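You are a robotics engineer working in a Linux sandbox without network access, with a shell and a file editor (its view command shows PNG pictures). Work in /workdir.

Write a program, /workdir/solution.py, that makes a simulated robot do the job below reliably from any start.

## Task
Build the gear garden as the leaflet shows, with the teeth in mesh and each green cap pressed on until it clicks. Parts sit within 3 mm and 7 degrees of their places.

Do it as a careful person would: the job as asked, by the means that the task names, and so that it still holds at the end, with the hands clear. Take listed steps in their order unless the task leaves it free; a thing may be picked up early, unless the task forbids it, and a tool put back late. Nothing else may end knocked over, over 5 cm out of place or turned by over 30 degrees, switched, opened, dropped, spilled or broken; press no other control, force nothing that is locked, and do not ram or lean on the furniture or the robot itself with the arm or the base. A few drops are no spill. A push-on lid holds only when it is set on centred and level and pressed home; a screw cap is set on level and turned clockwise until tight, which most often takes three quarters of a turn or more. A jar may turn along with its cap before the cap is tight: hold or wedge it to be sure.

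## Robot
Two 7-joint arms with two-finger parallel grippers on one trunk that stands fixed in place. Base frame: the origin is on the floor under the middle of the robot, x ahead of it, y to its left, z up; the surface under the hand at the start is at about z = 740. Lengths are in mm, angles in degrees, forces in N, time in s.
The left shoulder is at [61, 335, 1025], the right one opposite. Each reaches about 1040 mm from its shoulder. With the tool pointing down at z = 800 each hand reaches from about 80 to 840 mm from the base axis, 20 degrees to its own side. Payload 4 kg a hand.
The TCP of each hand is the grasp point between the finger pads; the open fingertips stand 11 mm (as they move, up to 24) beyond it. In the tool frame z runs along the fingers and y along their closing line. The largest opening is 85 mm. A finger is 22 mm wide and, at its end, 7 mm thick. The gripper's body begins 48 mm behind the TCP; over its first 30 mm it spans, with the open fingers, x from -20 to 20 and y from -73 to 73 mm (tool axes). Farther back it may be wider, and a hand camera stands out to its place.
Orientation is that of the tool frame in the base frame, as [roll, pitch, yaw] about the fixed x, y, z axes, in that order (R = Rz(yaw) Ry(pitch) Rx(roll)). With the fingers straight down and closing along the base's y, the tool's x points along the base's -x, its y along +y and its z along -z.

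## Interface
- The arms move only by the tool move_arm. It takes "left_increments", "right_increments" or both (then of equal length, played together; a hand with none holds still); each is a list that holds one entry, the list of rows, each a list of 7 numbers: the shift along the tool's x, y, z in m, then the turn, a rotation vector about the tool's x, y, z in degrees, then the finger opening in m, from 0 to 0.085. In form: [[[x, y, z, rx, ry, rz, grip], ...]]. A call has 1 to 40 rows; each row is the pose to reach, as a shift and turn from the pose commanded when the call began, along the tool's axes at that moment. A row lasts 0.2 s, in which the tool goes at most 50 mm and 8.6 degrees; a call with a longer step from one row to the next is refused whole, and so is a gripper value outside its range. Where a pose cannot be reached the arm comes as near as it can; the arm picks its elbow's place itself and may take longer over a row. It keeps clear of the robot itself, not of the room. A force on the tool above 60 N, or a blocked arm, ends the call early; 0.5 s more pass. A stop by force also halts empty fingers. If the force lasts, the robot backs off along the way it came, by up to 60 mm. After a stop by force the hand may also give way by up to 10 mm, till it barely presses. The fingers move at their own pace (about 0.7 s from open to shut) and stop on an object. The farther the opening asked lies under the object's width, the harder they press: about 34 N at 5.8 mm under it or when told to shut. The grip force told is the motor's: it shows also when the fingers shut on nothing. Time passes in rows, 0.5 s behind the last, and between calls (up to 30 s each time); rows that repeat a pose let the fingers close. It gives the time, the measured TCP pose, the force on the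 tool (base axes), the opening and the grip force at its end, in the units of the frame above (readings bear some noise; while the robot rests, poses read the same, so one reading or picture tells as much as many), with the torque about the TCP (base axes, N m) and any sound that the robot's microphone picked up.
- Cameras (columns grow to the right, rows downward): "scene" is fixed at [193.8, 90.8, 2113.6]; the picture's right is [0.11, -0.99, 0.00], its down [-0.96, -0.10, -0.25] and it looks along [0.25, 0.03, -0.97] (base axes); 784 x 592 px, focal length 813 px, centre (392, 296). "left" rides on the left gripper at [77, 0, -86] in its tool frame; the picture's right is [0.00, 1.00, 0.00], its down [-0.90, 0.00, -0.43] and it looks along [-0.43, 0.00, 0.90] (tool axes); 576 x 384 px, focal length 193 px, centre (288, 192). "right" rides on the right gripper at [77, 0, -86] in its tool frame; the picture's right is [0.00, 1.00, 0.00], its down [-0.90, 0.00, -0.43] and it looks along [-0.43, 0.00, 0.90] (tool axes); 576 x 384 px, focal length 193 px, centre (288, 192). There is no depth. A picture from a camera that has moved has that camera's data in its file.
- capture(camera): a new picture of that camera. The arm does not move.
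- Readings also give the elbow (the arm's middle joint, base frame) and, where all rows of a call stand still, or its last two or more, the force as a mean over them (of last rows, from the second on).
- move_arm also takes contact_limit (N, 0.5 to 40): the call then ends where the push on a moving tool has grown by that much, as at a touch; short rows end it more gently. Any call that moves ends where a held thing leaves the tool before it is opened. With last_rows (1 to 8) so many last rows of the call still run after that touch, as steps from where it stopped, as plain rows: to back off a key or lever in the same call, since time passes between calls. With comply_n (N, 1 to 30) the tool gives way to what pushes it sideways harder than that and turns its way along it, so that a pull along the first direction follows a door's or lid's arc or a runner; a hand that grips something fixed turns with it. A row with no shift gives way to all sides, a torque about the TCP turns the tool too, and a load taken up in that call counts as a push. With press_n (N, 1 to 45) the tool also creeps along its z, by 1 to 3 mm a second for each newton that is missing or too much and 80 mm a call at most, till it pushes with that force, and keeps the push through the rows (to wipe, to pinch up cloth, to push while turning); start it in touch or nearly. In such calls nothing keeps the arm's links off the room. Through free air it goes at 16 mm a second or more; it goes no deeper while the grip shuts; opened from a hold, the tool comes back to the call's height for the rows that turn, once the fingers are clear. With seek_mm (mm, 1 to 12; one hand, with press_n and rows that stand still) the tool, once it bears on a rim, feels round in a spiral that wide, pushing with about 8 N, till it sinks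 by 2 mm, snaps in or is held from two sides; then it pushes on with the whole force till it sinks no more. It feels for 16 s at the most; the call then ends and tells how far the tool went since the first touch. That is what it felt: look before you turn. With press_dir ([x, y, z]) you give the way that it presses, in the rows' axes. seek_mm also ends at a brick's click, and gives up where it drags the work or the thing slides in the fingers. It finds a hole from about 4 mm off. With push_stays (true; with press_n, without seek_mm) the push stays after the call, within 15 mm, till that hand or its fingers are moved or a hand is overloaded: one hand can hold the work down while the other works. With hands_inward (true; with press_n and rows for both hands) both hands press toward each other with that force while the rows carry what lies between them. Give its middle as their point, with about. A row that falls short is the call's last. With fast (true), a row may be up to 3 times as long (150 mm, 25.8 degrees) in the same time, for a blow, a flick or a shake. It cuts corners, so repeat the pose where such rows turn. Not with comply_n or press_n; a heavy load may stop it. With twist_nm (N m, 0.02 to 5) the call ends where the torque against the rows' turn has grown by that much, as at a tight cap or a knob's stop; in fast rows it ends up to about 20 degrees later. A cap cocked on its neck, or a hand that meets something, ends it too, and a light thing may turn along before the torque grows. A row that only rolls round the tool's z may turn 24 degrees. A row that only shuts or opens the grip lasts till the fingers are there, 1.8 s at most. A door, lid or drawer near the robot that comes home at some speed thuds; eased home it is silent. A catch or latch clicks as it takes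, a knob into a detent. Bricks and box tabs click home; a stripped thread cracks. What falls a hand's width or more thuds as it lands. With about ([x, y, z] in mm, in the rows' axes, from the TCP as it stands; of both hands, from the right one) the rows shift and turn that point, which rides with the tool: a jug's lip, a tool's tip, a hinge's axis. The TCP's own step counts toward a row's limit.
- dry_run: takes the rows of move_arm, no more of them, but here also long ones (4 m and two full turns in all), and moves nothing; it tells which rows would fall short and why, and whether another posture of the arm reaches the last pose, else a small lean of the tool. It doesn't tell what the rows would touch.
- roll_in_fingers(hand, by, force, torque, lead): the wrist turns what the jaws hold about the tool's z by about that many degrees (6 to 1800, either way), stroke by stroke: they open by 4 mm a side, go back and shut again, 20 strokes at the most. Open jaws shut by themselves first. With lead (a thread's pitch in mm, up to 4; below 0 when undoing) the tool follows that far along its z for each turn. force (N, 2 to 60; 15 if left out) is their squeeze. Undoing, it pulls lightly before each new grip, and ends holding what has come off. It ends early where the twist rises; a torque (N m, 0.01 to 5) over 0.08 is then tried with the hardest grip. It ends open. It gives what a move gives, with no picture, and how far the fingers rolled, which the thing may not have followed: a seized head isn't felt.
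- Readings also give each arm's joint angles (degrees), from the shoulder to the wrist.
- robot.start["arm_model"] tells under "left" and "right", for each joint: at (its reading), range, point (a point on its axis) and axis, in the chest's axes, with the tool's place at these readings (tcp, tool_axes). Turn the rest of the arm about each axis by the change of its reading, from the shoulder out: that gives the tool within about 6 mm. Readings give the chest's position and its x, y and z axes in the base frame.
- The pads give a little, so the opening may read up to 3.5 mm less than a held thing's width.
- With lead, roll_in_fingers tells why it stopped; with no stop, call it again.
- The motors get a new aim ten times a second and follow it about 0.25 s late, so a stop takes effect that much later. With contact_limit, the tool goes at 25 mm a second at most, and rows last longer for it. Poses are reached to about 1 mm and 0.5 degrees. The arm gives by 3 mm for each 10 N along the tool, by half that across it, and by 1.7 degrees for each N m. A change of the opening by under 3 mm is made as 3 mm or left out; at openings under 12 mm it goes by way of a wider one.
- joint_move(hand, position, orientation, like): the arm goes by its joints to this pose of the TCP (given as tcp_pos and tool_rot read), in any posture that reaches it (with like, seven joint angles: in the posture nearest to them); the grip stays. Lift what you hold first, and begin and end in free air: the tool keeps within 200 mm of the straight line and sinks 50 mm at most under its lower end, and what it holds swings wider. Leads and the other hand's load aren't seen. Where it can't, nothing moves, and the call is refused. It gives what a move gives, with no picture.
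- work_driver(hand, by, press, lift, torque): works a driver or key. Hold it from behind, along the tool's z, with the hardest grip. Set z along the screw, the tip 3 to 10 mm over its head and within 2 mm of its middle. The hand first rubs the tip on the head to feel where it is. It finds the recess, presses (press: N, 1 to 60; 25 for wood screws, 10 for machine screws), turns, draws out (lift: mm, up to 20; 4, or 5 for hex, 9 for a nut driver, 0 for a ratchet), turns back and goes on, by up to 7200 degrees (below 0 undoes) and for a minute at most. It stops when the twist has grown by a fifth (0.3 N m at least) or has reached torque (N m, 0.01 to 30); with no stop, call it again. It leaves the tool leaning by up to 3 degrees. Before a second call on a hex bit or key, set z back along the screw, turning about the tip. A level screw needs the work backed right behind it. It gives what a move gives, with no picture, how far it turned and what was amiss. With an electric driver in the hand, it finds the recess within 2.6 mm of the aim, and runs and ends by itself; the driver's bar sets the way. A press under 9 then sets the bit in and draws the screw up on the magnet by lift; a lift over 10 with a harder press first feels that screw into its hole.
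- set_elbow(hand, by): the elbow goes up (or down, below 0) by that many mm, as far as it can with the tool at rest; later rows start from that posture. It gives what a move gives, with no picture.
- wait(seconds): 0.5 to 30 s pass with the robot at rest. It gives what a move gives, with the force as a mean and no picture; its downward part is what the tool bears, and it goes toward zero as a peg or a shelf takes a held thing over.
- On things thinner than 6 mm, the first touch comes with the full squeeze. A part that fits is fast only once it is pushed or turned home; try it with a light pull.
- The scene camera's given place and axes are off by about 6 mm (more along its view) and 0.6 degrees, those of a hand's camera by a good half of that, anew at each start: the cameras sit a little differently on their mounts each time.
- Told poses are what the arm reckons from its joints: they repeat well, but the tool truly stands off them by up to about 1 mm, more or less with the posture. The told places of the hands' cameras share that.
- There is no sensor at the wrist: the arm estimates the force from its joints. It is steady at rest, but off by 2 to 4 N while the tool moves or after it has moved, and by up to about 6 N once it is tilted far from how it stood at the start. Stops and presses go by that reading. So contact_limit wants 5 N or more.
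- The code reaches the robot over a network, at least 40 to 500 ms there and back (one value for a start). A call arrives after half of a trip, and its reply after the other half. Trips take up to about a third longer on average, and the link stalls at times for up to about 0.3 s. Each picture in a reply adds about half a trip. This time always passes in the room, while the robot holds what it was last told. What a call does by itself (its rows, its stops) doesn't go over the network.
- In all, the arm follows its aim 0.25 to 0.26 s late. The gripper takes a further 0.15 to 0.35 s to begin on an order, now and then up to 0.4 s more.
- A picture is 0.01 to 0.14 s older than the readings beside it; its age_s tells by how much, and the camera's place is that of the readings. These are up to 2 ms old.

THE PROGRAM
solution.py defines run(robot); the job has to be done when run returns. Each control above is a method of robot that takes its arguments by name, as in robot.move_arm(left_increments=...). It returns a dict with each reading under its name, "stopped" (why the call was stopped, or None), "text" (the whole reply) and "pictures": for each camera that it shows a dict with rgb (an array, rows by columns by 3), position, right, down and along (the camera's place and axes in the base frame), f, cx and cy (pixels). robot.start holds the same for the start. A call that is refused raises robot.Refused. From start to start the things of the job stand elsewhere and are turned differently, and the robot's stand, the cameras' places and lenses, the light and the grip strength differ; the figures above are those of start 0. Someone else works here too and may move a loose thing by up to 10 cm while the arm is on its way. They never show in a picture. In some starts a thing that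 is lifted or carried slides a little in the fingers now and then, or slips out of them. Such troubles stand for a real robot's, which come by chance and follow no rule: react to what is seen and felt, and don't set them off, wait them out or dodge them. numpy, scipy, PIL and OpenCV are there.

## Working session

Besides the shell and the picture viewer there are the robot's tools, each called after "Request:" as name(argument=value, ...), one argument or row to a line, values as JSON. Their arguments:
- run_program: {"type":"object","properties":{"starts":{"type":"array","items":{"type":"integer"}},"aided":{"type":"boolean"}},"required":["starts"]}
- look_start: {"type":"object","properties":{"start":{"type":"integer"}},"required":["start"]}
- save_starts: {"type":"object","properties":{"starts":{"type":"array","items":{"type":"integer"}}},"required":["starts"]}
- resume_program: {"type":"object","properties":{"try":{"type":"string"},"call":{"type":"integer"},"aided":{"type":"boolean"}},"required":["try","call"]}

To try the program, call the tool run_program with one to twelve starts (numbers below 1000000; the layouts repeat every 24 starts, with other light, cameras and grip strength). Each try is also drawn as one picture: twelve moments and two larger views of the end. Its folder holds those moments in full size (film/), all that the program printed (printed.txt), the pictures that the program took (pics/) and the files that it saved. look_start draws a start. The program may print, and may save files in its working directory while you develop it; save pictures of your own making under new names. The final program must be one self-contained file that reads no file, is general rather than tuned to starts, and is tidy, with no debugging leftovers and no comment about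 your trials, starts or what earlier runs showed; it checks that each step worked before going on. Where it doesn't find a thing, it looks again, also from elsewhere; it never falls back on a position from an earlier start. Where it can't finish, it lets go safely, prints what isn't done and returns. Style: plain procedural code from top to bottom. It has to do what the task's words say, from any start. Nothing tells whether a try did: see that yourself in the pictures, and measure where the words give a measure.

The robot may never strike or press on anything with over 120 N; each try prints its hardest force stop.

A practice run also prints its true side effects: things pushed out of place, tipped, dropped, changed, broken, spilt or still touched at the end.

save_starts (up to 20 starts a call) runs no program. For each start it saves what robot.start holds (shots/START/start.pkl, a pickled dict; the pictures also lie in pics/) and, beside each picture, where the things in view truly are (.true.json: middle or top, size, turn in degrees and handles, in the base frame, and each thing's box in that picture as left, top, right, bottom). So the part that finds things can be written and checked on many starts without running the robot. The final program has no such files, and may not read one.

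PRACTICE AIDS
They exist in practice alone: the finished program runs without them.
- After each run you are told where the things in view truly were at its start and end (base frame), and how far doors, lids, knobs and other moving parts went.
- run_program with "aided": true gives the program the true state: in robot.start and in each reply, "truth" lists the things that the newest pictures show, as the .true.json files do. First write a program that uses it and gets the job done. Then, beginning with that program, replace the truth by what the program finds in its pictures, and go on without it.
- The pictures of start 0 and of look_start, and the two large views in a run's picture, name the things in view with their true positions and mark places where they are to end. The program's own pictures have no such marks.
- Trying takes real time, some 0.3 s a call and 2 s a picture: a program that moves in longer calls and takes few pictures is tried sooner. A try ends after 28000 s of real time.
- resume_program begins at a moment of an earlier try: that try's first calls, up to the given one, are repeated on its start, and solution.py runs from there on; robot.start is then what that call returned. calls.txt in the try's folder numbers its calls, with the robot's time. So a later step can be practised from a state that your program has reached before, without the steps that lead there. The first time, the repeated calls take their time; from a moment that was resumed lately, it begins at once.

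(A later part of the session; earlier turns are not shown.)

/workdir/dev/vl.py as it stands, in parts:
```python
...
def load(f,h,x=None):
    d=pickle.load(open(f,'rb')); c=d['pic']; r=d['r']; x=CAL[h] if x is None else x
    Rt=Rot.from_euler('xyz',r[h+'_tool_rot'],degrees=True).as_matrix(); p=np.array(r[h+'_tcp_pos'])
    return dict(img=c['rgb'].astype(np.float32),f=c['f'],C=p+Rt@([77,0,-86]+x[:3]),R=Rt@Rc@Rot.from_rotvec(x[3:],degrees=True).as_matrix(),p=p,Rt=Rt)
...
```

```bash
cd /workdir; cat src/c_camera.py src/d_board.py; cat dev/trace.py; cat dev/common.py
```

```text
# ---------------------------------------------------------------- cameras

def place_camera(view, mount):
    position, axes = view["tool"]
    view["at"] = position + axes @ (CAMERA_AT + mount[:3])
    view["axes"] = axes @ CAMERA_AXES @ turn(mount[3:])
    return view


def placed(view, mount, offsets):
    """A copy of a view, placed as it would be with this camera mount and these joint offsets."""
    return place_camera(dict(view, tool=with_offsets(view["hand"], view["told"], offsets)), mount)


def make_view(hand, picture, pose, gap):
    view = dict(hand=hand, picture=picture, rgb=np.asarray(picture["rgb"], np.uint8), f=float(picture["f"]),
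                centre=np.array([picture["cx"] - 0.5, picture["cy"] - 0.5]), told=pose, gap=gap)
    return placed(view, state[hand]["mount"], state[hand]["offsets"])


def take_view(hand):
    picture = state["robot"].capture(camera=hand)["pictures"][hand]
    return make_view(hand, picture, told(hand), gap_of(hand))


def project(view, points):
    q = (points - view["at"]) @ view["axes"]
    return q[..., :2] / np.maximum(q[..., 2:], 1.0) * view["f"] + view["centre"]


def on_plane(view, pixels, z):
    """Where the rays through these pixels meet the level z."""
    flat = (np.asarray(pixels, float) - view["centre"]) / view["f"]
    rays = np.concatenate([flat, np.ones(flat.shape[:-1] + (1,))], -1) @ view["axes"].T
    return view["at"] + rays * ((z - view["at"][2]) / np.minimum(rays[..., 2:], -1e-3))


def sample(image, pixels):
    """The image at any array of pixel positions."""
    flat = np.asarray(pixels, np.float32).reshape(-1, 2)
    count = len(flat)
    flat = np.concatenate([flat, np.zeros((512 - count % 512, 2), np.float32)]).reshape(-1, 512, 2)
    values = cv2.remap(image, flat, None, cv2.INTER_LINEAR, borderMode=cv2.BORDER_REPLICATE)
    return values.reshape((-1,) + image.shape[2:])[:count].reshape(pixels.shape[:-1] + image.shape[2:])


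def in_sight(view, points):
    """Which points are inside the picture and not hidden by the hand's own fingers."""
    pixels = project(view, points)
    inside = np.all((pixels > 3) & (pixels < np.array(view["rgb"].shape[1::-1]) - 4), -1)
    position, axes = view["tool"]
    eye = (view["at"] - position) @ axes
    ray = (points - view["at"]) @ axes
    tip, half = tip_depth(view["gap"]), view["gap"] / 2
    with np.errstate(divide="ignore", invalid="ignore"):
        share = (14 - eye[0]) / ray[..., 0]
        between = abs(eye[1] + share * ray[..., 1]) < min(half - 0.6, 12)
        hidden = (share > 0) & (share < 1) & (eye[2] + share * ray[..., 2] < np.where(between, -42, tip - 37))
        for side in (-1, 1):
            near = (np.array([-12, side * (half - 0.6), tip - 40]) - eye) / ray
            far = (np.array([12.5, side * (half + 9), tip + 1.2]) - eye) / ray
            enter = np.minimum(near, far).max(-1)
            hidden |= (enter < np.maximum(near, far).min(-1)) & (enter > 0) & (enter < 1)
    return inside & ~hidden & ((points - view["at"]) @ view["axes"][:, 2] > 20)


def smooth(view):
    """The picture with less grain and without its camera's colour cast; what is burnt out stays white."""
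    if "smooth" not in view:
        gains = state[view["hand"]]["gains"]
        view["smooth"] = cv2.GaussianBlur(np.minimum(view["rgb"] * gains, 255 * gains.min()).astype(np.float32), (0, 0), 0.6)
    return view["smooth"]


def grid_points(low, high, z, pitch):
    x, y = np.meshgrid(np.arange(low[0], high[0], pitch), np.arange(low[1], high[1], pitch), indexing="ij")
    return np.stack([x, y, np.full(x.shape, float(z))], -1)


def camera_pose(target, side, lean, height, ahead=0.0):
    """The tool pose that has the camera that high over a target, which lies `ahead` towards the fingers."""
    axes = tool_axes(side, lean)
    return np.asarray(target, float) + height * UP + ahead * level(side) - axes @ CAMERA_AT, axes


# ---------------------------------------------------------------- board and calibration

def board_outlines(view, z):
    """Poses that the board may have, judged by the strip of grass along its long side."""
    points = grid_points((250, -450), (950, 750), z, 2.0)
    r, g, b = np.moveaxis(sample(smooth(view), project(view, points)) + 1, -1, 0)
    for greenness in (1.2, 1.1, 1.35):
        grass = in_sight(view, points) & (g > greenness * np.maximum(r, b))
        labels, count = ndimage.label(cv2.morphologyEx(grass.astype(np.uint8), cv2.MORPH_OPEN, np.ones((5, 5))))
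        for label in range(1, count + 1):
            middle, size, angle = cv2.minAreaRect(points[labels == label][:, :2].astype(np.float32))
            if abs(max(size) - GRASS_LENGTH) < 20 and min(size) < 50:
                for extra in (0, 180):
                    axes = turn(UP * (angle + extra + (0 if size[0] < size[1] else 90)))
                    yield np.array([*middle, z]) + (BOARD_SIZE[0] / 2 - 4 - min(size) / 2) * axes[:, 0], axes


def board_from_holes(numbers, places):
    """The level pose of the board that puts these holes at these places."""
    model, places = HOLES[numbers], np.asarray(places)
    a, b = model - model.mean(0), places[:, :2] - places[:, :2].mean(0)
    axes = turn(UP * heading([np.sum(a * b), np.sum(a[:, 0] * b[:, 1] - a[:, 1] * b[:, 0])]))
    return places.mean(0) - axes @ [*model.mean(0), 0], axes


def find_board(view, z):
    for board in board_outlines(view, z):
        found = holes_in(view, board, 12)
        if len(found) >= 4:
            return board_from_holes(list(found), on_plane(view, list(found.values()), z))
    return None


def holes_in(view, board, search):
    pixels = [find_hole(view, place, -board[1][:, 0], search) for place in hole_places(board)]
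    return {number: pixel for number, pixel in enumerate(pixels) if pixel is not None}


def hole_places(board):
    return board[0] + np.c_[HOLES, np.zeros(len(HOLES))] @ board[1].T


def find_hole(view, place, stem, search):
    """The pixel of a hole's middle near the given place, or None. Its stem leaves it along `stem`."""
    blue = smooth(view)[..., 2].copy()
    grain = np.linalg.norm(place - view["at"]) / view["f"]
    spokes = np.array([level(a) for a in heading(stem) + np.linspace(45, 315, 25)])
    radii = np.arange(1.0, HOLE_RADIUS + 1.5 + 2.2 * grain, 0.1)
    shifts = grid_points((-search, -search), (search + 0.1, search + 0.1), 0, 1.0).reshape(-1, 1, 3)
    inner = sample(blue, project(view, place + shifts + 2 * spokes[::2])).max(1)
    outer = sample(blue, project(view, place + shifts + radii[-5] * spokes[::2])).min(1)
    middle = place + shifts[np.argmax((outer - inner) / (outer + 20)), 0]
    basis = np.c_[spokes[:, :2], np.ones(len(spokes))]
    for _ in range(3):
        profile = sample(blue, project(view, middle + spokes[:, None] * radii[:, None]))
        dark, light = profile[:, :5].mean(1), profile[:, -8:].mean(1)
        if np.min(light - dark) < 15:
            return None
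        radius = radii[0] + 0.1 * np.clip((light[:, None] - profile) / (light - dark)[:, None], -0.2, 1.2).sum(1)
        circle = np.linalg.lstsq(basis, radius, rcond=None)[0]
        middle = middle + [circle[0], circle[1], 0]
    is_round = np.std(radius - basis @ circle) < 0.1 + 0.2 * grain and abs(circle[2] - HOLE_RADIUS) < 0.4 + 0.5 * grain
    return project(view, middle) if is_round and in_sight(view, middle + 8 * spokes).all() else None


def pad_edges(views, mount):
    """Points on the open fingers' outline, where the pictures show them and the direction across each edge."""
    edges = np.concatenate([PAD_EDGES, PAD_EDGES * [1, -1, 1]])
    along = np.repeat(edges[:, 1] - edges[:, 0], 6, 0)
    points = np.repeat(edges[:, 0], 6, 0) + along * np.tile(np.linspace(0, 1, 6), 6)[:, None]
    camera = place_camera(dict(views[0], tool=(np.zeros(3), np.eye(3))), mount)
    backdrop = np.percentile([view["rgb"].mean(-1) for view in views], 75, axis=0).astype(np.float32)
    pixels = project(camera, points)
    across = unit(project(camera, points + unit(along)) - pixels)[:, ::-1] * [-1, 1]
    steps = np.arange(-4, 4.01, 0.1)
    profile = sample(cv2.GaussianBlur(backdrop, (0, 0), 0.6), pixels[:, None] + across[:, None] * steps[:, None])
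    slope = np.abs(ndimage.gaussian_filter1d(profile, 4, order=1, axis=1))
    return camera, points, pixels + across * steps[slope.argmax(1)][:, None], across


def colour_gains(views, board):
    """The gains that give the mat behind the board its own colour in these pictures."""
    points = board[0] + grid_points((110, -200), (191, 201), -BOARD_HEIGHT, 8.0) @ board[1].T
    seen = np.concatenate([sample(smooth(view), project(view, points))[in_sight(view, points)] for view in views]) + 1
    return PAINT["mat"] / (np.median(seen / seen[:, 1:2], 0) * np.percentile(seen[:, 1], 75))


def calibrate(hand, views, board):
    """Finds the camera's mount and colour cast and the arm's offsets; tells whether that worked.

    The left arm measures the board's pose, and the right arm is shifted to agree with it."""
    start = x = np.r_[np.zeros(15), board[0], heading(board[1][:, 0])]
    leeway = np.r_[[30] * 3, [3.5] * 3, [0.7] * 6, [0.01] * 3 + [1e3] * 4 if hand == "left" else [2] * 3 + [0.01] * 4]
    for search, with_pads in ((12, False), (4, False), (3, True), (3, True)):
        views = [placed(view, x[:6], x[6:15]) for view in views]
        sights = [(view, holes_in(view, board, search)) for view in views]
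        sights = [(view, list(found), np.array(list(found.values()))) for view, found in sights if found]
        if len(sights) < 5:
            return False
        camera, points, pixels, across = pad_edges(views, x[:6])

        def misfit(y):
            holes = hole_places((y[15:18], turn(UP * y[18])))
            errors = [(project(placed(view, y[:6], y[6:15]), holes[numbers]) - seen).ravel() for view, numbers, seen in sights]
            pads = np.sum((project(place_camera(camera, y[:6]), points) - pixels) * across, 1)
            return np.concatenate(errors + [with_pads * pads, (y - start) / leeway])

        fit = least_squares(misfit, x, loss="cauchy", f_scale=0.6)
        x, board = fit.x, (fit.x[15:18], turn(UP * fit.x[18]))
    if np.median(np.abs(fit.fun)) > 0.5:
        return False
    state.update(board=board, table=board[0][2] - MAT_HEIGHT - BOARD_HEIGHT)
    state[hand].update(mount=x[:6], offsets=x[6:15], gains=colour_gains(views, board))
    state[hand].update(aim=measured(hand), trust=0)
    return True



# ======== development trace
import pickle, time, traceback, os
np.set_printoptions(precision=1, suppress=True, linewidth=250)
_L = []; _T = {}; _views = []; _t0 = [0]
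def log(*a):
    if not _L: _L.append(open('log.txt', 'w'))
    print('%5.0f %4.0f' % (state['reply'].get('time', 0), time.time() - _t0[0]), *a, file=_L[0], flush=True)
def force_on(hand): return np.array(state['reply'][hand + '_force'])
def _kind(t): return {'wooden axle': 'axle', 'axle cap': 'cap', 'daisy disc': 'daisy'}.get(t['name'], t['name'].split()[0])
def _err(kind, pose):
    c = centre_of(kind, pose); T = [t for t in _T.get('t', []) if _kind(t) == kind]
    txt = '%s %s t%.0f h%.0f' % (kind, c, tilt_of(pose), heading(pose[1][:, 0 if kind in TEETH else 2]))
    if T:
        t = min(T, key=lambda t: np.linalg.norm(np.array(t['centre']) - c)); e = c - t['centre'] + [0, 0, 9 * (kind == 'red')]
        _T['e'] = e * (np.linalg.norm(e) < 15)
        if np.linalg.norm(e) < 15:
            txt += ' err %s t%d' % (e, t['tilt']) + (' yaw %.1f' % wrap(heading(pose[1][:, 0]) - t['yaw'], 360 / TEETH[kind]) if kind in TEETH else '')
    return txt
def _tool(p): return '%s lean %.0f%s side %.0f' % (p[0], angle_between(p[1][:, 2], -UP), '^' if p[1][2, 0] > 0 else 'v', camera_side(p[1]))
def _wrap(name, after):
    f = globals()[name]
    def g(*a, **k):
        try: r = f(*a, **k)
        except Exception as e:
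            if not hasattr(e, 'seen'): e.seen = 1; log('TROUBLE in', name, e if isinstance(e, Trouble) else 'BUG ' + traceback.format_exc())
            raise
        after(r, *a, **k); return r
    globals()[name] = g
def take_view(hand):
    c = state['robot'].capture(camera=hand); _T['t'] = c.get('truth') or []
    v = make_view(hand, c['pictures'][hand], told(hand), gap_of(hand)); l = state[hand]['load']
    import sys
    _views.append(dict(hand=hand, pic=dict(rgb=cv2.imencode('.png', v['rgb'])[1], f=v['f'], cx=288., cy=192.), tool=v['told'], joints=state['reply'][hand + '_joint angles'], gap=v['gap'], time=state['reply']['time'],
                       by=sys._getframe(1).f_code.co_name, truth=_T['t'], load=l and dict(kind=l['part']['kind'], grasp=l['grasp'], width=l['width']),
                       parts=[dict(p) for p in state['parts']]))
    return v
def _sent(r, hand, poses, free, **o):
    h = [l for l in r['text'].split('\n') if 'heard' in l or 'since' in l]
    if (r['stopped'] and 'as much as was asked' not in r['stopped']) or h:
        log('   send', hand, {k: v for k, v in o.items() if k != 'press_dir'}, measured(hand)[0], 'F', force_on(hand), 'gap', gap_of(hand), (r['stopped'] or '')[:110], h)
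_wrap('send', _sent)
_wrap('lower', lambda r, hand, pose, *a: (abs(r) > 1 or np.abs(measured(hand)[0] - pose[0]).max() > 1 or state[hand]['load']) and log('   lower short %.1f' % r, 'xy', (measured(hand)[0] - pose[0])[:2], 'F', force_on(hand)))
_wrap('set_grip', lambda r, hand, gap: (r[hand + '_gripper_force'] > .4 or gap < 16) and log('   grip', round(gap, 1), '->', gap_of(hand), r[hand + '_gripper_force']))
_wrap('can_follow', lambda r, hand, poses: r or log('   cannot follow', hand, _tool(poses[-1])))
_wrap('calibrate', lambda r, hand, *a: log('calibrate', hand, r and (state['board'][0], round(heading(state['board'][1][:, 0]), 2)), state[hand]['mount'], np.round(state[hand]['offsets'], 2).tolist(), np.round(state[hand]['gains'], 2).tolist()))
_wrap('find_blocks', lambda r, *a: log('blocks', [(b[0].min(0).round().tolist(), b[0].max(0).round().tolist(), round(b[1])) for b in state['blocks'][:4]], len(state['blocks'])))
_seen = set()
_wrap("has_tipped", lambda r, *a: r and log("   TIPPED"))
def _found(r, views, *a):
    for p in state['parts']:
        if id(p) not in _seen: _seen.add(id(p)); _T.setdefault('keep', []).append(p); log('  found %.2f' % p['support'], _err(p['kind'], p['pose']))
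    log('find_parts', len(views), 'views, to #%d' % len(_views), 'missing', {k: missing(k) for k in BUILDING_ORDER if missing(k)})
_wrap('find_parts', _found)
_wrap('refit', lambda r, part, views: (not r or part is _T.get('main') or part['hole'] is not None and part['support'] < .5) and log('   refit #%d' % len(_views), r, '%.2f' % part['support'], _err(part['kind'], part['pose'])))
_review = review
def review(part, views): _T['main'] = part; _review(part, views)
_wrap('checked_plan', lambda p, kind: p and log('PLAN', kind, p['hand'], 'cost %.1f' % p['cost'], 'pick', _tool(p['pick']['pose']), 'open', round(p['pick']['opening'], 1), '| place', _tool(p['place']['pose']), p['goal']['holes'] and p['goal']['holes'][p['place']['target']], 'clearing' * p['clearing'], 'w', p['width']))
_check = check_load
def check_load(hand, view, least=0.0):
    _views[-1]['by'] = 'check_load'
    l = state[hand]['load']; k = l['part']['kind']; a = compose(view['tool'], invert(l['grasp'])); r = _check(hand, view, least); b = compose(view['tool'], invert(l['grasp'])); R = view['tool'][1]
    if r or not least or _err(k, a) and np.abs(_T.get('e', 0)).max() > 2.2: log('   in hand #%d' % len(_views), gap_of(hand), _err(k, b), '| moved', (centre_of(k, b) - centre_of(k, a)) @ R, turn_vector(b[1] @ a[1].T) @ R, 'AGAIN' * (least > 0))
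    return r
_wrap('seat_offset', lambda r, hand, kind, hole, view: log('   seat', hole, 'offset', r))
_wrap('forget', lambda r, part: log('   forget', _err(part['kind'], part['pose']), part['hole']))
_wrap('draw_aside', lambda r, part: log('DRAWN', r, _err(part['kind'], part['pose'])))
_wrap('inspect_board', lambda r: log('inspected'))
for _n in ('pick_up', 'put_aside', 'put_on_seat', 'bring', 'travel', 'recover', 'press_cap', 'move'): _wrap(_n, lambda *a, **k: None)
_run = run
def run(robot):
    _t0[0] = time.time()
    try: _run(robot)
    except Exception: print(traceback.format_exc()[-1500:]); log(traceback.format_exc())
    log('end')
    pickle.dump(dict(views=_views, start={k: v for k, v in robot.start.items() if k != 'pictures'}, blocks=state['blocks'],
                     arms={h: dict(mount=state[h]['mount'], offsets=state[h]['offsets'], gains=state[h]['gains'], board=state.get('board')) for h in HANDS}), open('trace.pkl', 'wb'))
import sys,pickle,types,glob,json,time,os
_src=''.join(open(f).read() for f in sorted(glob.glob('/workdir/src/*.py')))
open('/workdir/dev/full.py','w').write(_src)
from full import *
np.set_printoptions(precision=2,suppress=True,linewidth=220)
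def datasets():
    out={}
    for f in sorted(glob.glob('/workdir/runs/*/data.pkl')): out[int(f.split('start')[1].split('/')[0])]=f
    return out
def open_data(f):
    d=pickle.load(open(f,'rb')); begin(types.SimpleNamespace(start=d['start']))
    for k in ('over','cal','survey'): d[k]=[make_view(v['hand'],v['pic'],v['tool'],v['gap']) for v in d[k]]
    return d
def truth_of(s):
    T={}
    for c in ('scene','left','right'):
        for t in json.load(open(f'/workdir/shots/{s%24}/pics/000_{c}.true.json'))['things']: T[(t['name'],tuple(t['centre']))]=t
    return list(T.values())
def save(ims,cols,f='/workdir/dev/m.png'):
    ims=[np.clip(i,0,255).astype(np.uint8) for i in ims]
    H=max(i.shape[0] for i in ims);W=max(i.shape[1] for i in ims)
    ims=[cv2.copyMakeBorder(i if i.ndim==3 else np.dstack([i]*3),0,H-i.shape[0],0,W-i.shape[1],0) for i in ims]
    while len(ims)%cols: ims.append(ims[0]*0)
    cv2.imwrite(f,np.vstack([np.hstack(ims[i:i+cols]) for i in range(0,len(ims),cols)])[...,::-1])

def prepared(s):
    f=datasets()[s]; d=open_data(f); c=f.replace('data.pkl','cal.pkl')
    if os.path.exists(c):
        for h,(m,b) in pickle.load(open(c,'rb')).items(): state[h].update(mount=m,board=b)
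    else:
        b=find_board(d['over'][0],771.)
        for h in HANDS: calibrate(h,[v for v in d['cal']+d['survey'] if v['hand']==h],b)
        pickle.dump({h:(state[h]['mount'],state[h]['board']) for h in HANDS},open(c,'wb'))
    for k in ('over','cal','survey'):
        for v in d[k]: place_camera(v,state[v['hand']]['mount'])
    state['board']=state['left']['board']; state['table']=state['board'][0][2]-31
    return d


def kind_of(t): return {'wooden axle':'axle','axle cap':'cap','daisy disc':'daisy'}.get(t['name'],t['name'].split()[0])
def truth_pose(t):
    k=kind_of(t); R=turn(UP*t['yaw'])
    c=np.array(t['centre'],float)
    if k=='red': c[2]-=9
    return pose_about(k,c,R)
def crop(v,p,half=22,k=6,pose=None,kind=None,heights=None):
    d=unit(p-v['at']); u=unit(np.cross(d,UP+[.01,0,0])); w=np.cross(d,u); a=(np.arange(int(2*half*k))+.5)/k-half
    px=project(v,p+a[None,:,None]*u+a[:,None,None]*w).astype(np.float32)
    im=cv2.remap(v['rgb'],px[...,0],px[...,1],cv2.INTER_CUBIC)
    if pose is not None:
        e=edge_offsets(v,kind,pose,1.25,heights)
        if e is not None:
            for q,c in zip(e[0],e[3]):
                r=q-v['at']; q=v['at']+r*np.dot(p-v['at'],d)/np.dot(r,d)-p
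                cv2.circle(im,(int((q@u+half)*k),int((q@w+half)*k)),1,(0,255,255) if c>.4 else (255,0,255),-1)
    return im

def open_trace(run):
    f=glob.glob('/workdir/runs/%s*/trace.pkl'%run)[0]; d=pickle.load(open(f,'rb')); begin(types.SimpleNamespace(start=d['start']))
    for h in HANDS:
        state[h].update(d['arms'][h])
        if len(state[h]['offsets'])==6: state[h]['offsets']=np.r_[state[h]['offsets'],d['arms']['left']['board'][0]-state[h]['board'][0]]
    state['board']=state['left']['board']; state['table']=state['board'][0][2]-31; state['blocks']=d['blocks']
    V=[None]
    for r in d['views']:
        v=make_view(r['hand'],dict(r['pic'],rgb=cv2.imdecode(r['pic']['rgb'],1)),r['tool'],r['gap']); v.update({k:r[k] for k in ('by','truth','load','parts','time')}); V.append(v)
    return V
def n_survey(V): return max(i for i in range(1,45) if not V[i]["parts"])
def recalibrated(run):
    "the trace with the present calibration code applied"
    V=open_trace(run); NS=n_survey(V); b=state["left"]["board"]; old={h:dict(state[h]) for h in HANDS}
    for h in HANDS: state[h].update(mount=np.zeros(6),offsets=np.zeros(9),gains=np.ones(3))
    def remake(v):
        w=make_view(v['hand'],v['picture'],v['told'],v['gap']); w.update({k:v[k] for k in ('by','truth','load','parts','time')}); return w
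    for h in HANDS:
        ok=calibrate(h,[remake(v) for v in V[2:NS+1] if v["hand"]==h],b); assert ok
        b=state['board']
    state['board']=b; state['table']=b[0][2]-31
    return [None]+[remake(v) for v in V[1:]],old
```

```bash
cd /workdir; cat src/g_find.py
```

```text
# ---------------------------------------------------------------- finding things

def tint_of(colours):
    logs = np.log(np.asarray(colours, np.float32) + 8)
    return logs[..., :2] - logs[..., 1:]


def painted(view, kind):
    """Which pixels are nearer to this paint than to any other; the daisy and the mat differ in brightness only."""
    if "paints" not in view:
        tint = tint_of(cv2.GaussianBlur(smooth(view), (0, 0), 0.8))
        names = [name for name in PAINT if name != "daisy"]
        view["paints"] = names, np.argmin([np.square(tint - tint_of(PAINT[name])).sum(-1) for name in names], 0).astype(np.uint8)
    names, nearest = view["paints"]
    if kind not in ("daisy", "mat"):
        return nearest == names.index(kind)
    bright = smooth(view).min(-1)
    if kind == "mat":
        return (nearest == names.index("mat")) & (bright < 150)
    darkest = cv2.erode(cv2.blur(bright, (9, 9)), np.ones((51, 51)))
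    return (nearest == names.index("mat")) & (bright > np.minimum(2.2 * darkest + 20, 160))


def share_seen_as(views, kind, points):
    """For each point, the share of the nearby views that show this paint there; -1 where none shows the point."""
    votes, count = np.zeros(points.shape[:-1]), np.zeros(points.shape[:-1])
    for view in views:
        near = np.linalg.norm((points - view["at"])[..., :2], axis=-1) < view["at"][2] - state["table"] + 10
        weight = in_sight(view, points[near])
        votes[near] += weight * sample(painted(view, kind).astype(np.float32), project(view, points[near]))
        count[near] += weight
    return np.where(count > 0, votes / np.maximum(count, 1), -1)


def patches(mask, points, closing, opening):
    """The corners of a rectangle round each patch of the mask that is wider than the opening (in cells)."""
    mask = cv2.morphologyEx(mask.astype(np.uint8), cv2.MORPH_CLOSE, np.ones((closing, closing)))
    labels, count = ndimage.label(cv2.morphologyEx(mask, cv2.MORPH_OPEN, np.ones((opening, opening))))
    cells = sorted((points[labels == label][:, :2].astype(np.float32) for label in range(1, count + 1)), key=len)
    return [cv2.boxPoints(cv2.minAreaRect(patch)).astype(float) for patch in cells[::-1]]


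def side_lengths(corners):
    return np.linalg.norm(corners - np.roll(corners, 1, 0), axis=1)


def best_box(gain, row, column):
    """The rows and the columns of the rectangle round a cell that takes in the most gain."""
    box = [slice(row - 40, row + 40), slice(column - 70, column + 70)]
    for axis in (0, 1, 0, 1):
        box[axis], middle = slice(None), (row, column)[axis]
        total = np.cumsum(gain[tuple(box)].sum(1 - axis))
        box[axis] = slice(total[:middle].argmin() + 1, middle + total[middle:].argmax() + 1)
    return tuple(box)


def find_blocks(views):
    """Finds the big things that the hands have to keep off: the mat, the board, the rack and the leaflet."""
    table, board = state["table"], state["board"]
    corners = np.array([[1, 1, 0], [1, -1, 0], [-1, -1, 0], [-1, 1, 0]]) * [*BOARD_SIZE, 0] / 2
    blocks = [((board[0] + corners @ board[1].T)[:, :2], board[0][2])]
    cells = grid_points((-350, -600), (420, 600), -BOARD_HEIGHT, 2.0)
    points = board[0] + cells @ board[1].T
    beside_board = np.any(np.abs(cells[..., :2]) > np.array(BOARD_SIZE) / 2 + 6, -1)
    paper = (share_seen_as(views, "daisy", points) > 0.55) & (cells[..., 0] > BOARD_SIZE[0] / 2 + 20)
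    dark = share_seen_as(views, "mat", points)
    mat = best_box(np.where(beside_board & ~paper & (dark >= 0), np.sign(dark - 0.5), 0), 350 // 2, 600 // 2)
    blocks.append((points[mat][[0, 0, -1, -1], [0, -1, -1, 0], :2], table + MAT_HEIGHT))
    wood = share_seen_as(views, "axle", points + RACK_HEIGHT * UP) * beside_board
    for corners in patches(wood[mat][2:-2, 2:-2] > 0.9, points[mat][2:-2, 2:-2], 1, 7):
        short, long = sorted(np.diff(corners[:3], axis=0), key=np.linalg.norm)
        if np.linalg.norm(short) > 50:
            blocks.append((corners, table + MAT_HEIGHT + RACK_HEIGHT))
            state["rack_holes"] += [np.r_[corners.mean(0) + hole @ unit([short, long]), blocks[-1][1]] for hole in RACK_HOLES]
    for corners in patches(paper & (share_seen_as(views, "axle", points) < 0.5), points, 3, 3):
        if side_lengths(corners).max() > 200:
            behind = cv2.convexHull(np.concatenate([corners, corners + [200, 0]]).astype(np.float32))[:, 0]
            blocks += [(behind + [height * np.tan(np.radians(LEAFLET_LEAN)), 0], table + MAT_HEIGHT + height + 20)
                       for height in np.arange(0, LEAFLET_HEIGHT, 20)]
    state["blocks"] = blocks + [block for side in (-1, 1) for block in blocks_beyond(views, side)]


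def blocks_beyond(views, side):
    """Blocks over all that lies beyond the work area on one side and is not seen to be bare table."""
    points = state["board"][0] * [1, 1, 0] + grid_points(
        (-600, WORK_AREA_HALF_WIDTH), (600, WORK_AREA_HALF_WIDTH + 600), state["table"], 3.0) * [1, side, 1]
    for strip in np.split(points, 40):
        start = np.argmin(np.mean(share_seen_as(views, "axle", strip) > 0.7, 0) > 0.85) + 4
        yield strip[[0, 0, -1, -1], [start, -1, -1, start], :2] + [[0, 0], [0, 0], [3, 0], [3, 0]], state["table"] + 60


def slopes_of(view, kind):
    """The direction of the sharp edge at each pixel, as long as the edge is clear (up to one)."""
    if view.get("slopes_of") != kind:
        image = paint_image(view, kind)
        image = cv2.GaussianBlur(image, (0, 0), 0.7) - (kind in PROFILE) * cv2.GaussianBlur(image, (0, 0), 3.5)
        slopes = np.stack([cv2.Sobel(image, -1, 1, 0), cv2.Sobel(image, -1, 0, 1)], -1) / 8
        if kind in PROFILE:
            strongest = np.square(slopes).sum(-1).argmax(-1)
            slopes = 1.6 * np.take_along_axis(slopes, strongest[..., None, None], 2)[:, :, 0]
        slopes /= smooth(view).max(-1, keepdims=True) + 30
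        view.update(slopes_of=kind, slopes=slopes / (np.linalg.norm(slopes, axis=-1, keepdims=True) + 0.025))
    return view["slopes"]


def hint_image(view, kind):
    """How much each pixel's surroundings look like a part of this kind: its paint or, for wood, its corners."""
    grain = (view["at"][2] - state["table"]) / view["f"]
    size = 4.2 if kind in PROFILE else 11.0
    hint = cv2.GaussianBlur(painted(view, kind).astype(np.float32), (0, 0), size / grain)
    if kind in ("axle", "daisy"):
        x, y = np.moveaxis(slopes_of(view, kind), -1, 0) * (hint > 0.25)
        xx, xy, yy = (cv2.GaussianBlur(v, (0, 0), 1.6 * size / grain) for v in (x * x, x * y, y * y))
        hint = 4.5 * ((xx + yy) / 2 - np.hypot((xx - yy) / 2, xy))
    return hint


def seeds(views, kind, low, high):
    """Places where the pictures agree on a hint of such a part, the likeliest first."""
    points = grid_points(low, high, 0, 3.0) + UP * (state["table"] + np.array([10.0, 22.0, 38.0]))[:, None, None, None]
    total, count = np.zeros(points.shape[:-1]), np.zeros(points.shape[:-1])
    doubt = 0.2 if kind in GEAR_ON_HOLE else 0.03
    for view in views:
        near = np.linalg.norm((points - view["at"])[..., :2], axis=-1) < view["at"][2] - state["table"]
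        weight = in_sight(view, points[near]) / np.linalg.norm(points[near] - view["at"], axis=-1) ** 2
        total[near] += weight * np.log(sample(hint_image(view, kind), project(view, points[near])) + doubt)
        count[near] += weight
    hint = np.where(count > 0, np.exp(total / np.maximum(count, 1e-12)) - doubt, 0).max(0)
    peaks = (hint > (0.15 if kind in GEAR_ON_HOLE else 0.25)) & (hint == ndimage.maximum_filter(hint, 7))
    return points[1][peaks][np.argsort(-hint[peaks])]


@cache
def resting_ways(kind):
    """Axes that a loose part may have, each with the height of its middle over the point that it rests on."""
    if kind in PROFILE:
        tilts, step = ((65, 82, 100, 117), 8) if kind == "axle" else ((90, 118, 150), 15)
        ways = [np.eye(3)] + [turn([180, 0, 0])] * (kind == "cap")
        ways += [turn(UP * yaw) @ turn([0, tilt, 0]) for tilt in tilts for yaw in range(0, 360, step)]
    else:
        leans = [np.zeros(3)] + [tilt * level(yaw) for tilt in (15, 30, 45, 60) for yaw in range(0, 360, 45 if tilt < 40 else 24)]
        ways = [turn(lean) @ turn(UP * 360 * phase / 5 / TEETH[kind]) for lean in leans for phase in range(5)]
    return [(axes, -np.min((surface(kind) - UP * HEIGHT[kind] / 2) @ axes[2])) for axes in ways]


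def near_paint(view, kind):
    """The pixels at which a turned part's middle may show; light wood is often burnt out."""
    if kind == "cap":
        return cv2.dilate(painted(view, kind).astype(np.uint8), np.ones((11, 11)))
    return cv2.dilate((painted(view, kind) | (view["rgb"][..., 0] > 245)).astype(np.uint8), np.ones((5, 5)))


def likely_poses(kind, place, views, ground, taken):
    """Tries all ways of resting at all spots near the place, and gives the best few poses."""
    spots = grid_points(place[:2] - 18, place[:2] + 18.1, 0, 1.6 if kind in PROFILE else 2.0).reshape(-1, 3)
    levels = np.unique(ground[map_cells(grid_points(place[:2] - 36, place[:2] + 37, 0, 4.0))])
    by_a_seat = np.linalg.norm((hole_places(state["board"]) - place)[:, :2], axis=1).min() < 15
    paints = [near_paint(view, kind) for view in views if kind in PROFILE]
    trials, centres_at = [], {}
    for axes, rest in resting_ways(kind):
        upright = bool(axes[2, 2] > 0.99)
        if kind in PROFILE:
            lifts = [0.0] + [-PEG_LENGTH] * (upright and kind == "axle")
        else:
            lifts = np.arange(0.0, 31 if by_a_seat else 13 if upright else 1, 6.0)
        feet = [z + lift for z in levels for lift in lifts if -1 < z + lift - state["table"] < 62]
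        if by_a_seat and upright:
            feet.append(state["board"][0][2] + SEAT_LEVEL[kind])
        heights = tuple(round(z + rest) for z in feet)
        if heights not in centres_at:
            centres = (spots + UP * np.array(heights)[:, None, None]).reshape(-1, 3)
            for view, paint in zip(views, paints):
                centres = centres[(sample(paint, project(view, centres)) > 0) | ~in_sight(view, centres)]
            for other in taken:
                centres = centres[np.linalg.norm(centres - other, axis=1) > 11]
            centres_at[heights] = centres, [np.rint(project(view, centres)).astype(np.int32) for view in views]
        centres, centre_pixels = centres_at[heights]
        if len(centres) == 0:
            continue
        middle = centres.mean(0)
        total, count = np.zeros(len(centres)), 0
        for view, shifts in zip(views, centre_pixels):
            points, across = (values[::2] for values in outline(kind, pose_about(kind, middle, axes), view["at"]))
            shown = in_sight(view, points)
            pixels = project(view, points[shown])
            normals = unit(project(view, points[shown] + across[shown]) - pixels) @ [-1, 1j]
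            slopes = slopes_of(view, kind).view(np.complex64)
            stride = [1, slopes.shape[1]]
            cells = (shifts @ stride)[:, None] + np.rint(pixels - project(view, middle)).astype(int) @ stride
            match = (slopes.take(cells, mode="clip") * normals.astype(np.complex64)).real
            total += np.square(match if kind in PROFILE else np.maximum(match, 0)).sum(1)
            count += len(pixels)
        for _ in range(3 if kind == "axle" and upright else 1):
            trials.append((total.max() / (count + 10), pose_about(kind, centres[total.argmax()], axes)))
            total[np.linalg.norm((centres - centres[total.argmax()])[:, :2], axis=1) < 5] = 0
    chosen = []
    for _, pose in sorted(trials, key=lambda trial: -trial[0]):
        if len(chosen) < 6 and all(angle_between(pose[1][:, 2], other[1][:, 2]) > 20 or
                                   np.linalg.norm(pose[0] - other[0]) > 8 for other in chosen):
            chosen.append(pose)
    return chosen


def best_views(views, place, count=4):
    """The nearest views of a place, if possible all from one hand."""
    ring = place + circle(20, 0, 16)
    ranked = sorted(((np.linalg.norm(view["at"] - place) * (3 - 2 * in_sight(view, ring).mean()), i)
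                     for i, view in enumerate(views) if in_sight(view, ring).mean() > 0.5))
    ranked = sorted((far + 70 * (views[i]["hand"] != views[ranked[0][1]]["hand"]), i) for far, i in ranked)
    return [views[i] for _, i in ranked[:count]]


def knob_forward(pose, views):
    """The red gear's pose, turned by whole teeth so that the knob stands on its x axis."""
    turns = [pose[1] @ turn(UP * 360 * i / TEETH["red"]) for i in range(TEETH["red"])]
    knobs = np.array([pose[0] + np.array([[KNOB_AT, 0, z] for z in np.arange(GEAR_BODY + 4, KNOB_TOP, 3.0)]) @ axes.T
                      for axes in turns])
    votes = sum((sample(painted(view, "axle").astype(np.float32), project(view, knobs)) - 0.5) * in_sight(view, knobs)
                for view in views)
    return pose[0], turns[votes.sum(1).argmax()]


def paint_share(kind, pose, views, heights):
    """How much of what should be the part's paint has that colour in the pictures."""
    points = np.array([[0.0, 0.0, z] for z in np.arange(4.0, HEIGHT[kind] - 2, 3.0)])
    if kind not in PROFILE:
        points = rim_corners(kind)[:-1:3] * [0.62, 0.62, 1]
    points = pose[0] + points @ pose[1].T
    votes = [sample(painted(view, kind).astype(np.float32), project(view, points))[
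        in_sight(view, points) & in_the_open(points, view["at"], heights)] for view in views]
    votes = np.concatenate(votes)
    return float(votes.mean()) if len(votes) else 0.0


def step_support(pose, views, heights):
    """How well the pictures show the edges across an axle, which a mere wooden ledge does not have."""
    found = filter(None, (edge_offsets(view, "axle", pose, 1.25, heights) for view in views))
    matches = [match for _, across, offset, clearness, grain in found
               for match in (clearness * np.exp(-(offset / grain / 0.9) ** 2))[abs(across @ pose[1][:, 2]) > 0.5]]
    return sum(matches) / max(len(matches), 8)


def off_the_ground(kind, pose, heights):
    """How far a turned part would be sunk into the ground, or afloat.

    An upright one may be held up by a hole or a tip; a lying axle cannot rest on its collar alone."""
    points = pose[0] + surface(kind)[::7] @ pose[1].T
    cells = map_cells(points + circle(4, 0, 3)[:, None])
    gaps = points[:, 2] - heights[cells]
    if tilt_of(pose) < 30:
        return gaps.min() - dict(axle=8.0, cap=2.5)[kind]
    bearing = abs(surface(kind)[::7, 2] - COLLAR_TOP) > 10 * (kind == "axle")
    return max(np.max(height_map(with_parts=False)[cells].min(0) - points[:, 2]), gaps[:, bearing].min())


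def credit(kind, pose, support, views, heights):
    """The support of a fit, lowered if the paint is wrong, if a lying axle shows no steps, or if it could not rest so."""
    if kind == "axle" and tilt_of(pose) > 30:
        support = min(support, 1.3 * step_support(pose, views, heights))
    if kind == "cap" and round(tilt_of(pose)) not in CAP_RESTS:
        support *= 0.85
    if kind in PROFILE:
        support /= 1 + (max(off_the_ground(kind, pose, heights) - 1.5, 0) / 4) ** 2
    return support * min(1.0, 0.4 + paint_share(kind, pose, views, heights))


def socket_votes(pose, views):
    """Above zero if the pictures show a cap's dark socket in the end that is taken for its foot, below zero if not."""
    votes = []
    for view, (level_of_end, sign) in product(views, ((0.0, 1), (HEIGHT["cap"], -1))):
        middle, ring = (pose[0] + circle(radius, level_of_end, 1.5) @ pose[1].T for radius in (1.2, 6.5))
        if sign * unit(middle[0] - view["at"]) @ pose[1][:, 2] > 0.4 and in_sight(view, ring).all():
            inner, outer = (sample(smooth(view), project(view, points))[:, 1] for points in (middle, ring))
            votes.append(sign if inner.min() < 0.62 * np.percentile(outer, 30) else -sign)
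    return sum(votes) / max(len(votes), 1)


def fit_at_tilt(kind, pose, tilt, views, heights):
    axis = turn(UP * heading(pose[1][:, 2])) @ turn([0, tilt, 0]) @ UP
    pose = pose_about(kind, centre_of(kind, pose), turn(swing(pose[1][:, 2], axis)) @ pose[1])
    return fit_pose(kind, pose, views, heights, (2.0, 1.5, 1.25), (3, 3, 3, 1e-3, 1e-3, 10))


def settle(kind, pose, views, heights):
    """Fits a pose freely, then gives it the exact tilt in which it seems to rest."""
    pose, support = fit_pose(kind, pose, views, heights)
    tilt = min(CAP_RESTS, key=lambda rest: abs(tilt_of(pose) - rest)) if kind == "cap" else 0
    if abs(tilt_of(pose) - tilt) < dict(axle=5, cap=20).get(kind, 3):
        return fit_at_tilt(kind, pose, tilt, views, heights)
    return pose, support


def refine(kind, pose, views, heights):
    """The best fit near a pose, with the red gear's knob and a cap's socket the right way round."""
    slides = (0, -4, 4) if kind == "axle" and tilt_of(pose) > 30 else (0,)
    pose, support = max((settle(kind, (pose[0] + slide * pose[1][:, 2], pose[1]), views, heights) for slide in slides),
                        key=lambda fit: fit[1])
    if kind == "axle" and abs(tilt_of(pose) - LYING_TILT[kind]) < 20:
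        on_the_level = fit_at_tilt(kind, pose, LYING_TILT[kind], views, heights)
        if credit(kind, *on_the_level, views, heights) > credit(kind, pose, support, views, heights) - 0.04:
            return on_the_level
    if kind == "cap":
        flipped = settle(kind, pose_about(kind, centre_of(kind, pose), pose[1] @ turn([180, 0, 0])), views, heights)
        return max((pose, support), flipped, key=lambda fit: fit[1] + 0.2 * socket_votes(fit[0], views)
                   + 0.25 * (round(tilt_of(fit[0])) in CAP_RESTS))
    return knob_forward(pose, views) if kind == "red" else pose, support


def part_near(kind, place, views, ground, heights, taken):
    """The best fit of such a part near a place, with its support."""
    views = best_views(views, place)
    fits = [refine(kind, pose, views, heights) for pose in likely_poses(kind, place, views[:3], ground, taken)] if views else []
    best = (0.0, None)
    for pose, support in fits:
        points = pose[0] + surface(kind)[::7] @ pose[1].T
        sunk = np.mean(points[:, 2] < heights[map_cells(points)] - 4)
        if sunk < 0.3 and all(np.linalg.norm(centre_of(kind, pose) - other) > 9 for other in taken):
            shown = max(in_sight(view, points).mean() for view in views)
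            support = credit(kind, pose, support, views, heights) * min(1.0, shown / 0.9)
            best = max(best, (support, pose), key=lambda fit: fit[0])
    return best
```

```bash
cd /workdir; ls runs | tail -30; ls runs/040_start148 | head -20; ls runs/040_start148/film; grep -n -B8 -A8 "blocked" runs/040_start148/log.txt | cut -c1-220
```

```text
032_start98
033_start104
033_start109
033_start111
033_start112
033_start116
033_start117
033_start118
033_start119
034_start120
034_start121
034_start123
034_start124
034_start125
034_start127
034_start128
034_start129
035_start125
036_start125
037_start125
038_start125
039_start125
040_start130
040_start131
040_start134
040_start138
040_start139
040_start148
040_start149
040_start152
calls.txt
film
film.png
log.txt
pics
printed.txt
solution.py
trace.pkl
00_0s.png
01_36s.png
02_71s.png
03_109s.png
04_199s.png
05_289s.png
06_362s.png
07_496s.png
08_682s.png
09_847s.png
10_991s.png
11_1106s.png
16-  133  355   found 0.71 cap [ 717.2 -223.3  749.8] t180 h136
17-  133  355   found 0.74 axle [709.2 244.7 775.7] t0 h96 err [0.2 0.7 1.7] t0
18-  133  355   found 0.73 axle [523.2  -2.2 764.3] t64 h88 err [1.2 0.8 1.3] t64
19-  133  355   found 0.70 axle [ 702.7 -111.1  775.6] t0 h69 err [0.7 0.9 1.6] t0
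20-  133  355   found 0.69 axle [763.5  25.3 775.7] t0 h166 err [0.5 0.3 1.7] t0
21-  133  355   found 0.60 axle [472.8 -71.6 775.1] t0 h-76 err [0.8 0.4 1.1] t0
22-  133  355   found 0.47 axle [ 580.6 -243.4  750.5] t100 h-81 err [1.6 0.6 2.5] t99
23-  133  355 find_parts 24 views, to #41 missing {}
24:  169  384    send right {} [ 542.5 -332.4  853.9] F [0.8 1.8 0.9] gap 85.1 stopped in row 5 (right hand): the arm was blocked (upper arm on something outside); the commanded pose is now []
25:  169  384 TROUBLE in move the right hand was stopped: stopped in row 5 (right hand): the arm was blocked (upper arm on something outside); the commanded pose is now the measured one
26-  183  400    refit #44 True 0.48 axle [ 580.7 -243.8  748.9] t100 h-81 err [1.7 0.2 0.9] t99
27-  183  414 find_parts 2 views, to #44 missing {}
28-  206  439    refit #46 True 0.48 axle [ 580.6 -243.3  749.4] t100 h-81 err [1.6 0.7 1.4] t99
29-  206  449 find_parts 2 views, to #46 missing {}
30-  206  459 PLAN axle right cost 11.1 pick [ 583.8 -264.1  767.6] lean 45^ side 99 open 21.8 | place [569.1  62.1 801.9] lean 55v side -180 5  w 11.8
31-  231  472    grip 0.0 -> 12.0 23.2
32-  238  481    in hand #48 12.0 axle [631.6  61.7 854.6] t1 h133 err [ 0.6 -0.3  1.6] t1 | moved [-0.3 -0.2 -0.2] [ 0.  -0.7 -0.7] 
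33-  238  481    seat 5 offset [ 0.2 -0.5  0. ]
```

View /workdir/runs/040_start148/film/04_199s.png

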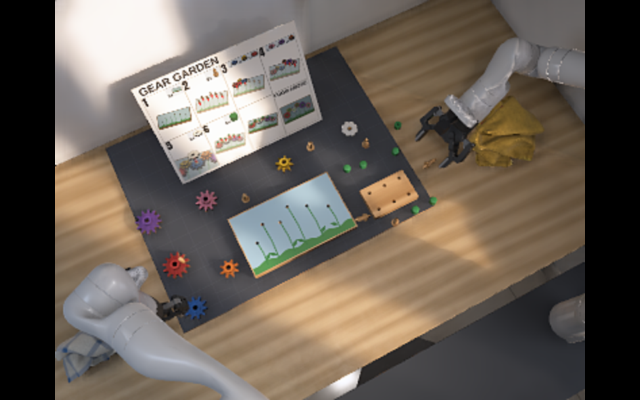

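```bash
cd /workdir; grep -n -E " 1[3-9][0-9]\.[0-9]| 20[0-9]\.[0-9]" runs/040_start148/calls.txt | cut -c1-200 | head -70; head -3 runs/040_start148/calls.txt | cut -c1-200; python - <<'E'
import pickle
d=pickle.load(open('runs/040_start148/trace.pkl','rb'))
print(d['start']['arm_model']['right'])
print(d['start'].keys())
print(d['arms']['left']['board'])
E
```

```text
147:147 131.1 s move_arm
148:148 131.2 s capture
149:149 131.3 s dry_run
150:150 131.4 s dry_run
151:151 133.2 s move_arm
152:152 133.3 s capture
153:153 163.4 s dry_run
154:154 163.5 s dry_run
155:155 163.6 s dry_run
156:156 167.2 s move_arm
157:157 167.3 s capture
158:158 167.4 s dry_run
159:159 169.0 s move_arm
160:160 170.2 s move_arm
161:161 170.3 s dry_run
162:162 174.1 s move_arm
163:163 176.4 s joint_move
164:164 176.9 s dry_run
165:165 176.9 s dry_run
166:166 177.2 s dry_run
167:167 181.0 s move_arm
168:168 181.3 s capture
169:169 181.4 s dry_run
170:170 183.0 s move_arm
171:171 183.1 s capture
172:172 198.7 s dry_run
173:173 198.8 s dry_run
174:174 198.9 s dry_run
175:175 204.7 s move_arm
176:176 204.8 s capture
177:177 204.9 s dry_run
178:178 206.5 s move_arm
179:179 206.6 s capture
1 7.0 s joint_move
2 13.9 s joint_move
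3 14.0 s dry_run
{'at': [-31.92, 33.02, -69.77, 87.89, 31.16, 80.94, 140.32], 'range': [[-175.0, 175.0], [-126.0, 126.0], [-175.0, 175.0], [2.0, 145.0], [-175.0, 175.0], [-117.0, 117.0], [-175.0, 175.0]], 'point': [[60.0, -330.0, -128.4], [57.2, -334.6, 0.0], [151.1, -400.6, 176.4], [245.3, -456.7, 356.0], [400.4, -320.4, 326.5], [480.6, -253.3, 309.8], [480.5, -253.1, 142.4]], 'axis': [[0.0, 0.0, 1.0], [0.5287, 0.8488, 0.0], [-0.4626, 0.2882, -0.8384], [-0.485, 0.7094, 0.5114], [-0.7587, -0.6321, 0.1574], [-0.64, 0.7683, 0.0004], [0.0002, -0.0004, 1.0]], 'slides': [False, False, False, False, False, False, False], 'tcp': [480.5, -253.1, 0.3], 'tool_axes': [[-1.0, -0.002, 0.0002], [-0.002, 1.0, 0.0004], [-0.0002, 0.0004, -1.0]]}
dict_keys(['stopped', 'text', 'time', 'left_tcp_pos', 'left_tool_rot', 'left_force', 'left_ft_torque', 'left_finger_gap', 'left_gripper_force', 'left_joint angles', 'left_elbow', 'right_tcp_pos', 'right_tool_rot', 'right_force', 'right_ft_torque', 'right_finger_gap', 'right_gripper_force', 'right_joint angles', 'right_elbow', 'chest position', 'chest axes', 'truth', 'arm_model'])
(array([595.47174524, 165.87099739, 772.35740756]), array([[ 0.99999685, -0.00251097,  0.        ],
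       [ 0.00251097,  0.99999685,  0.        ],
       [ 0.        ,  0.        ,  1.        ]]))
```

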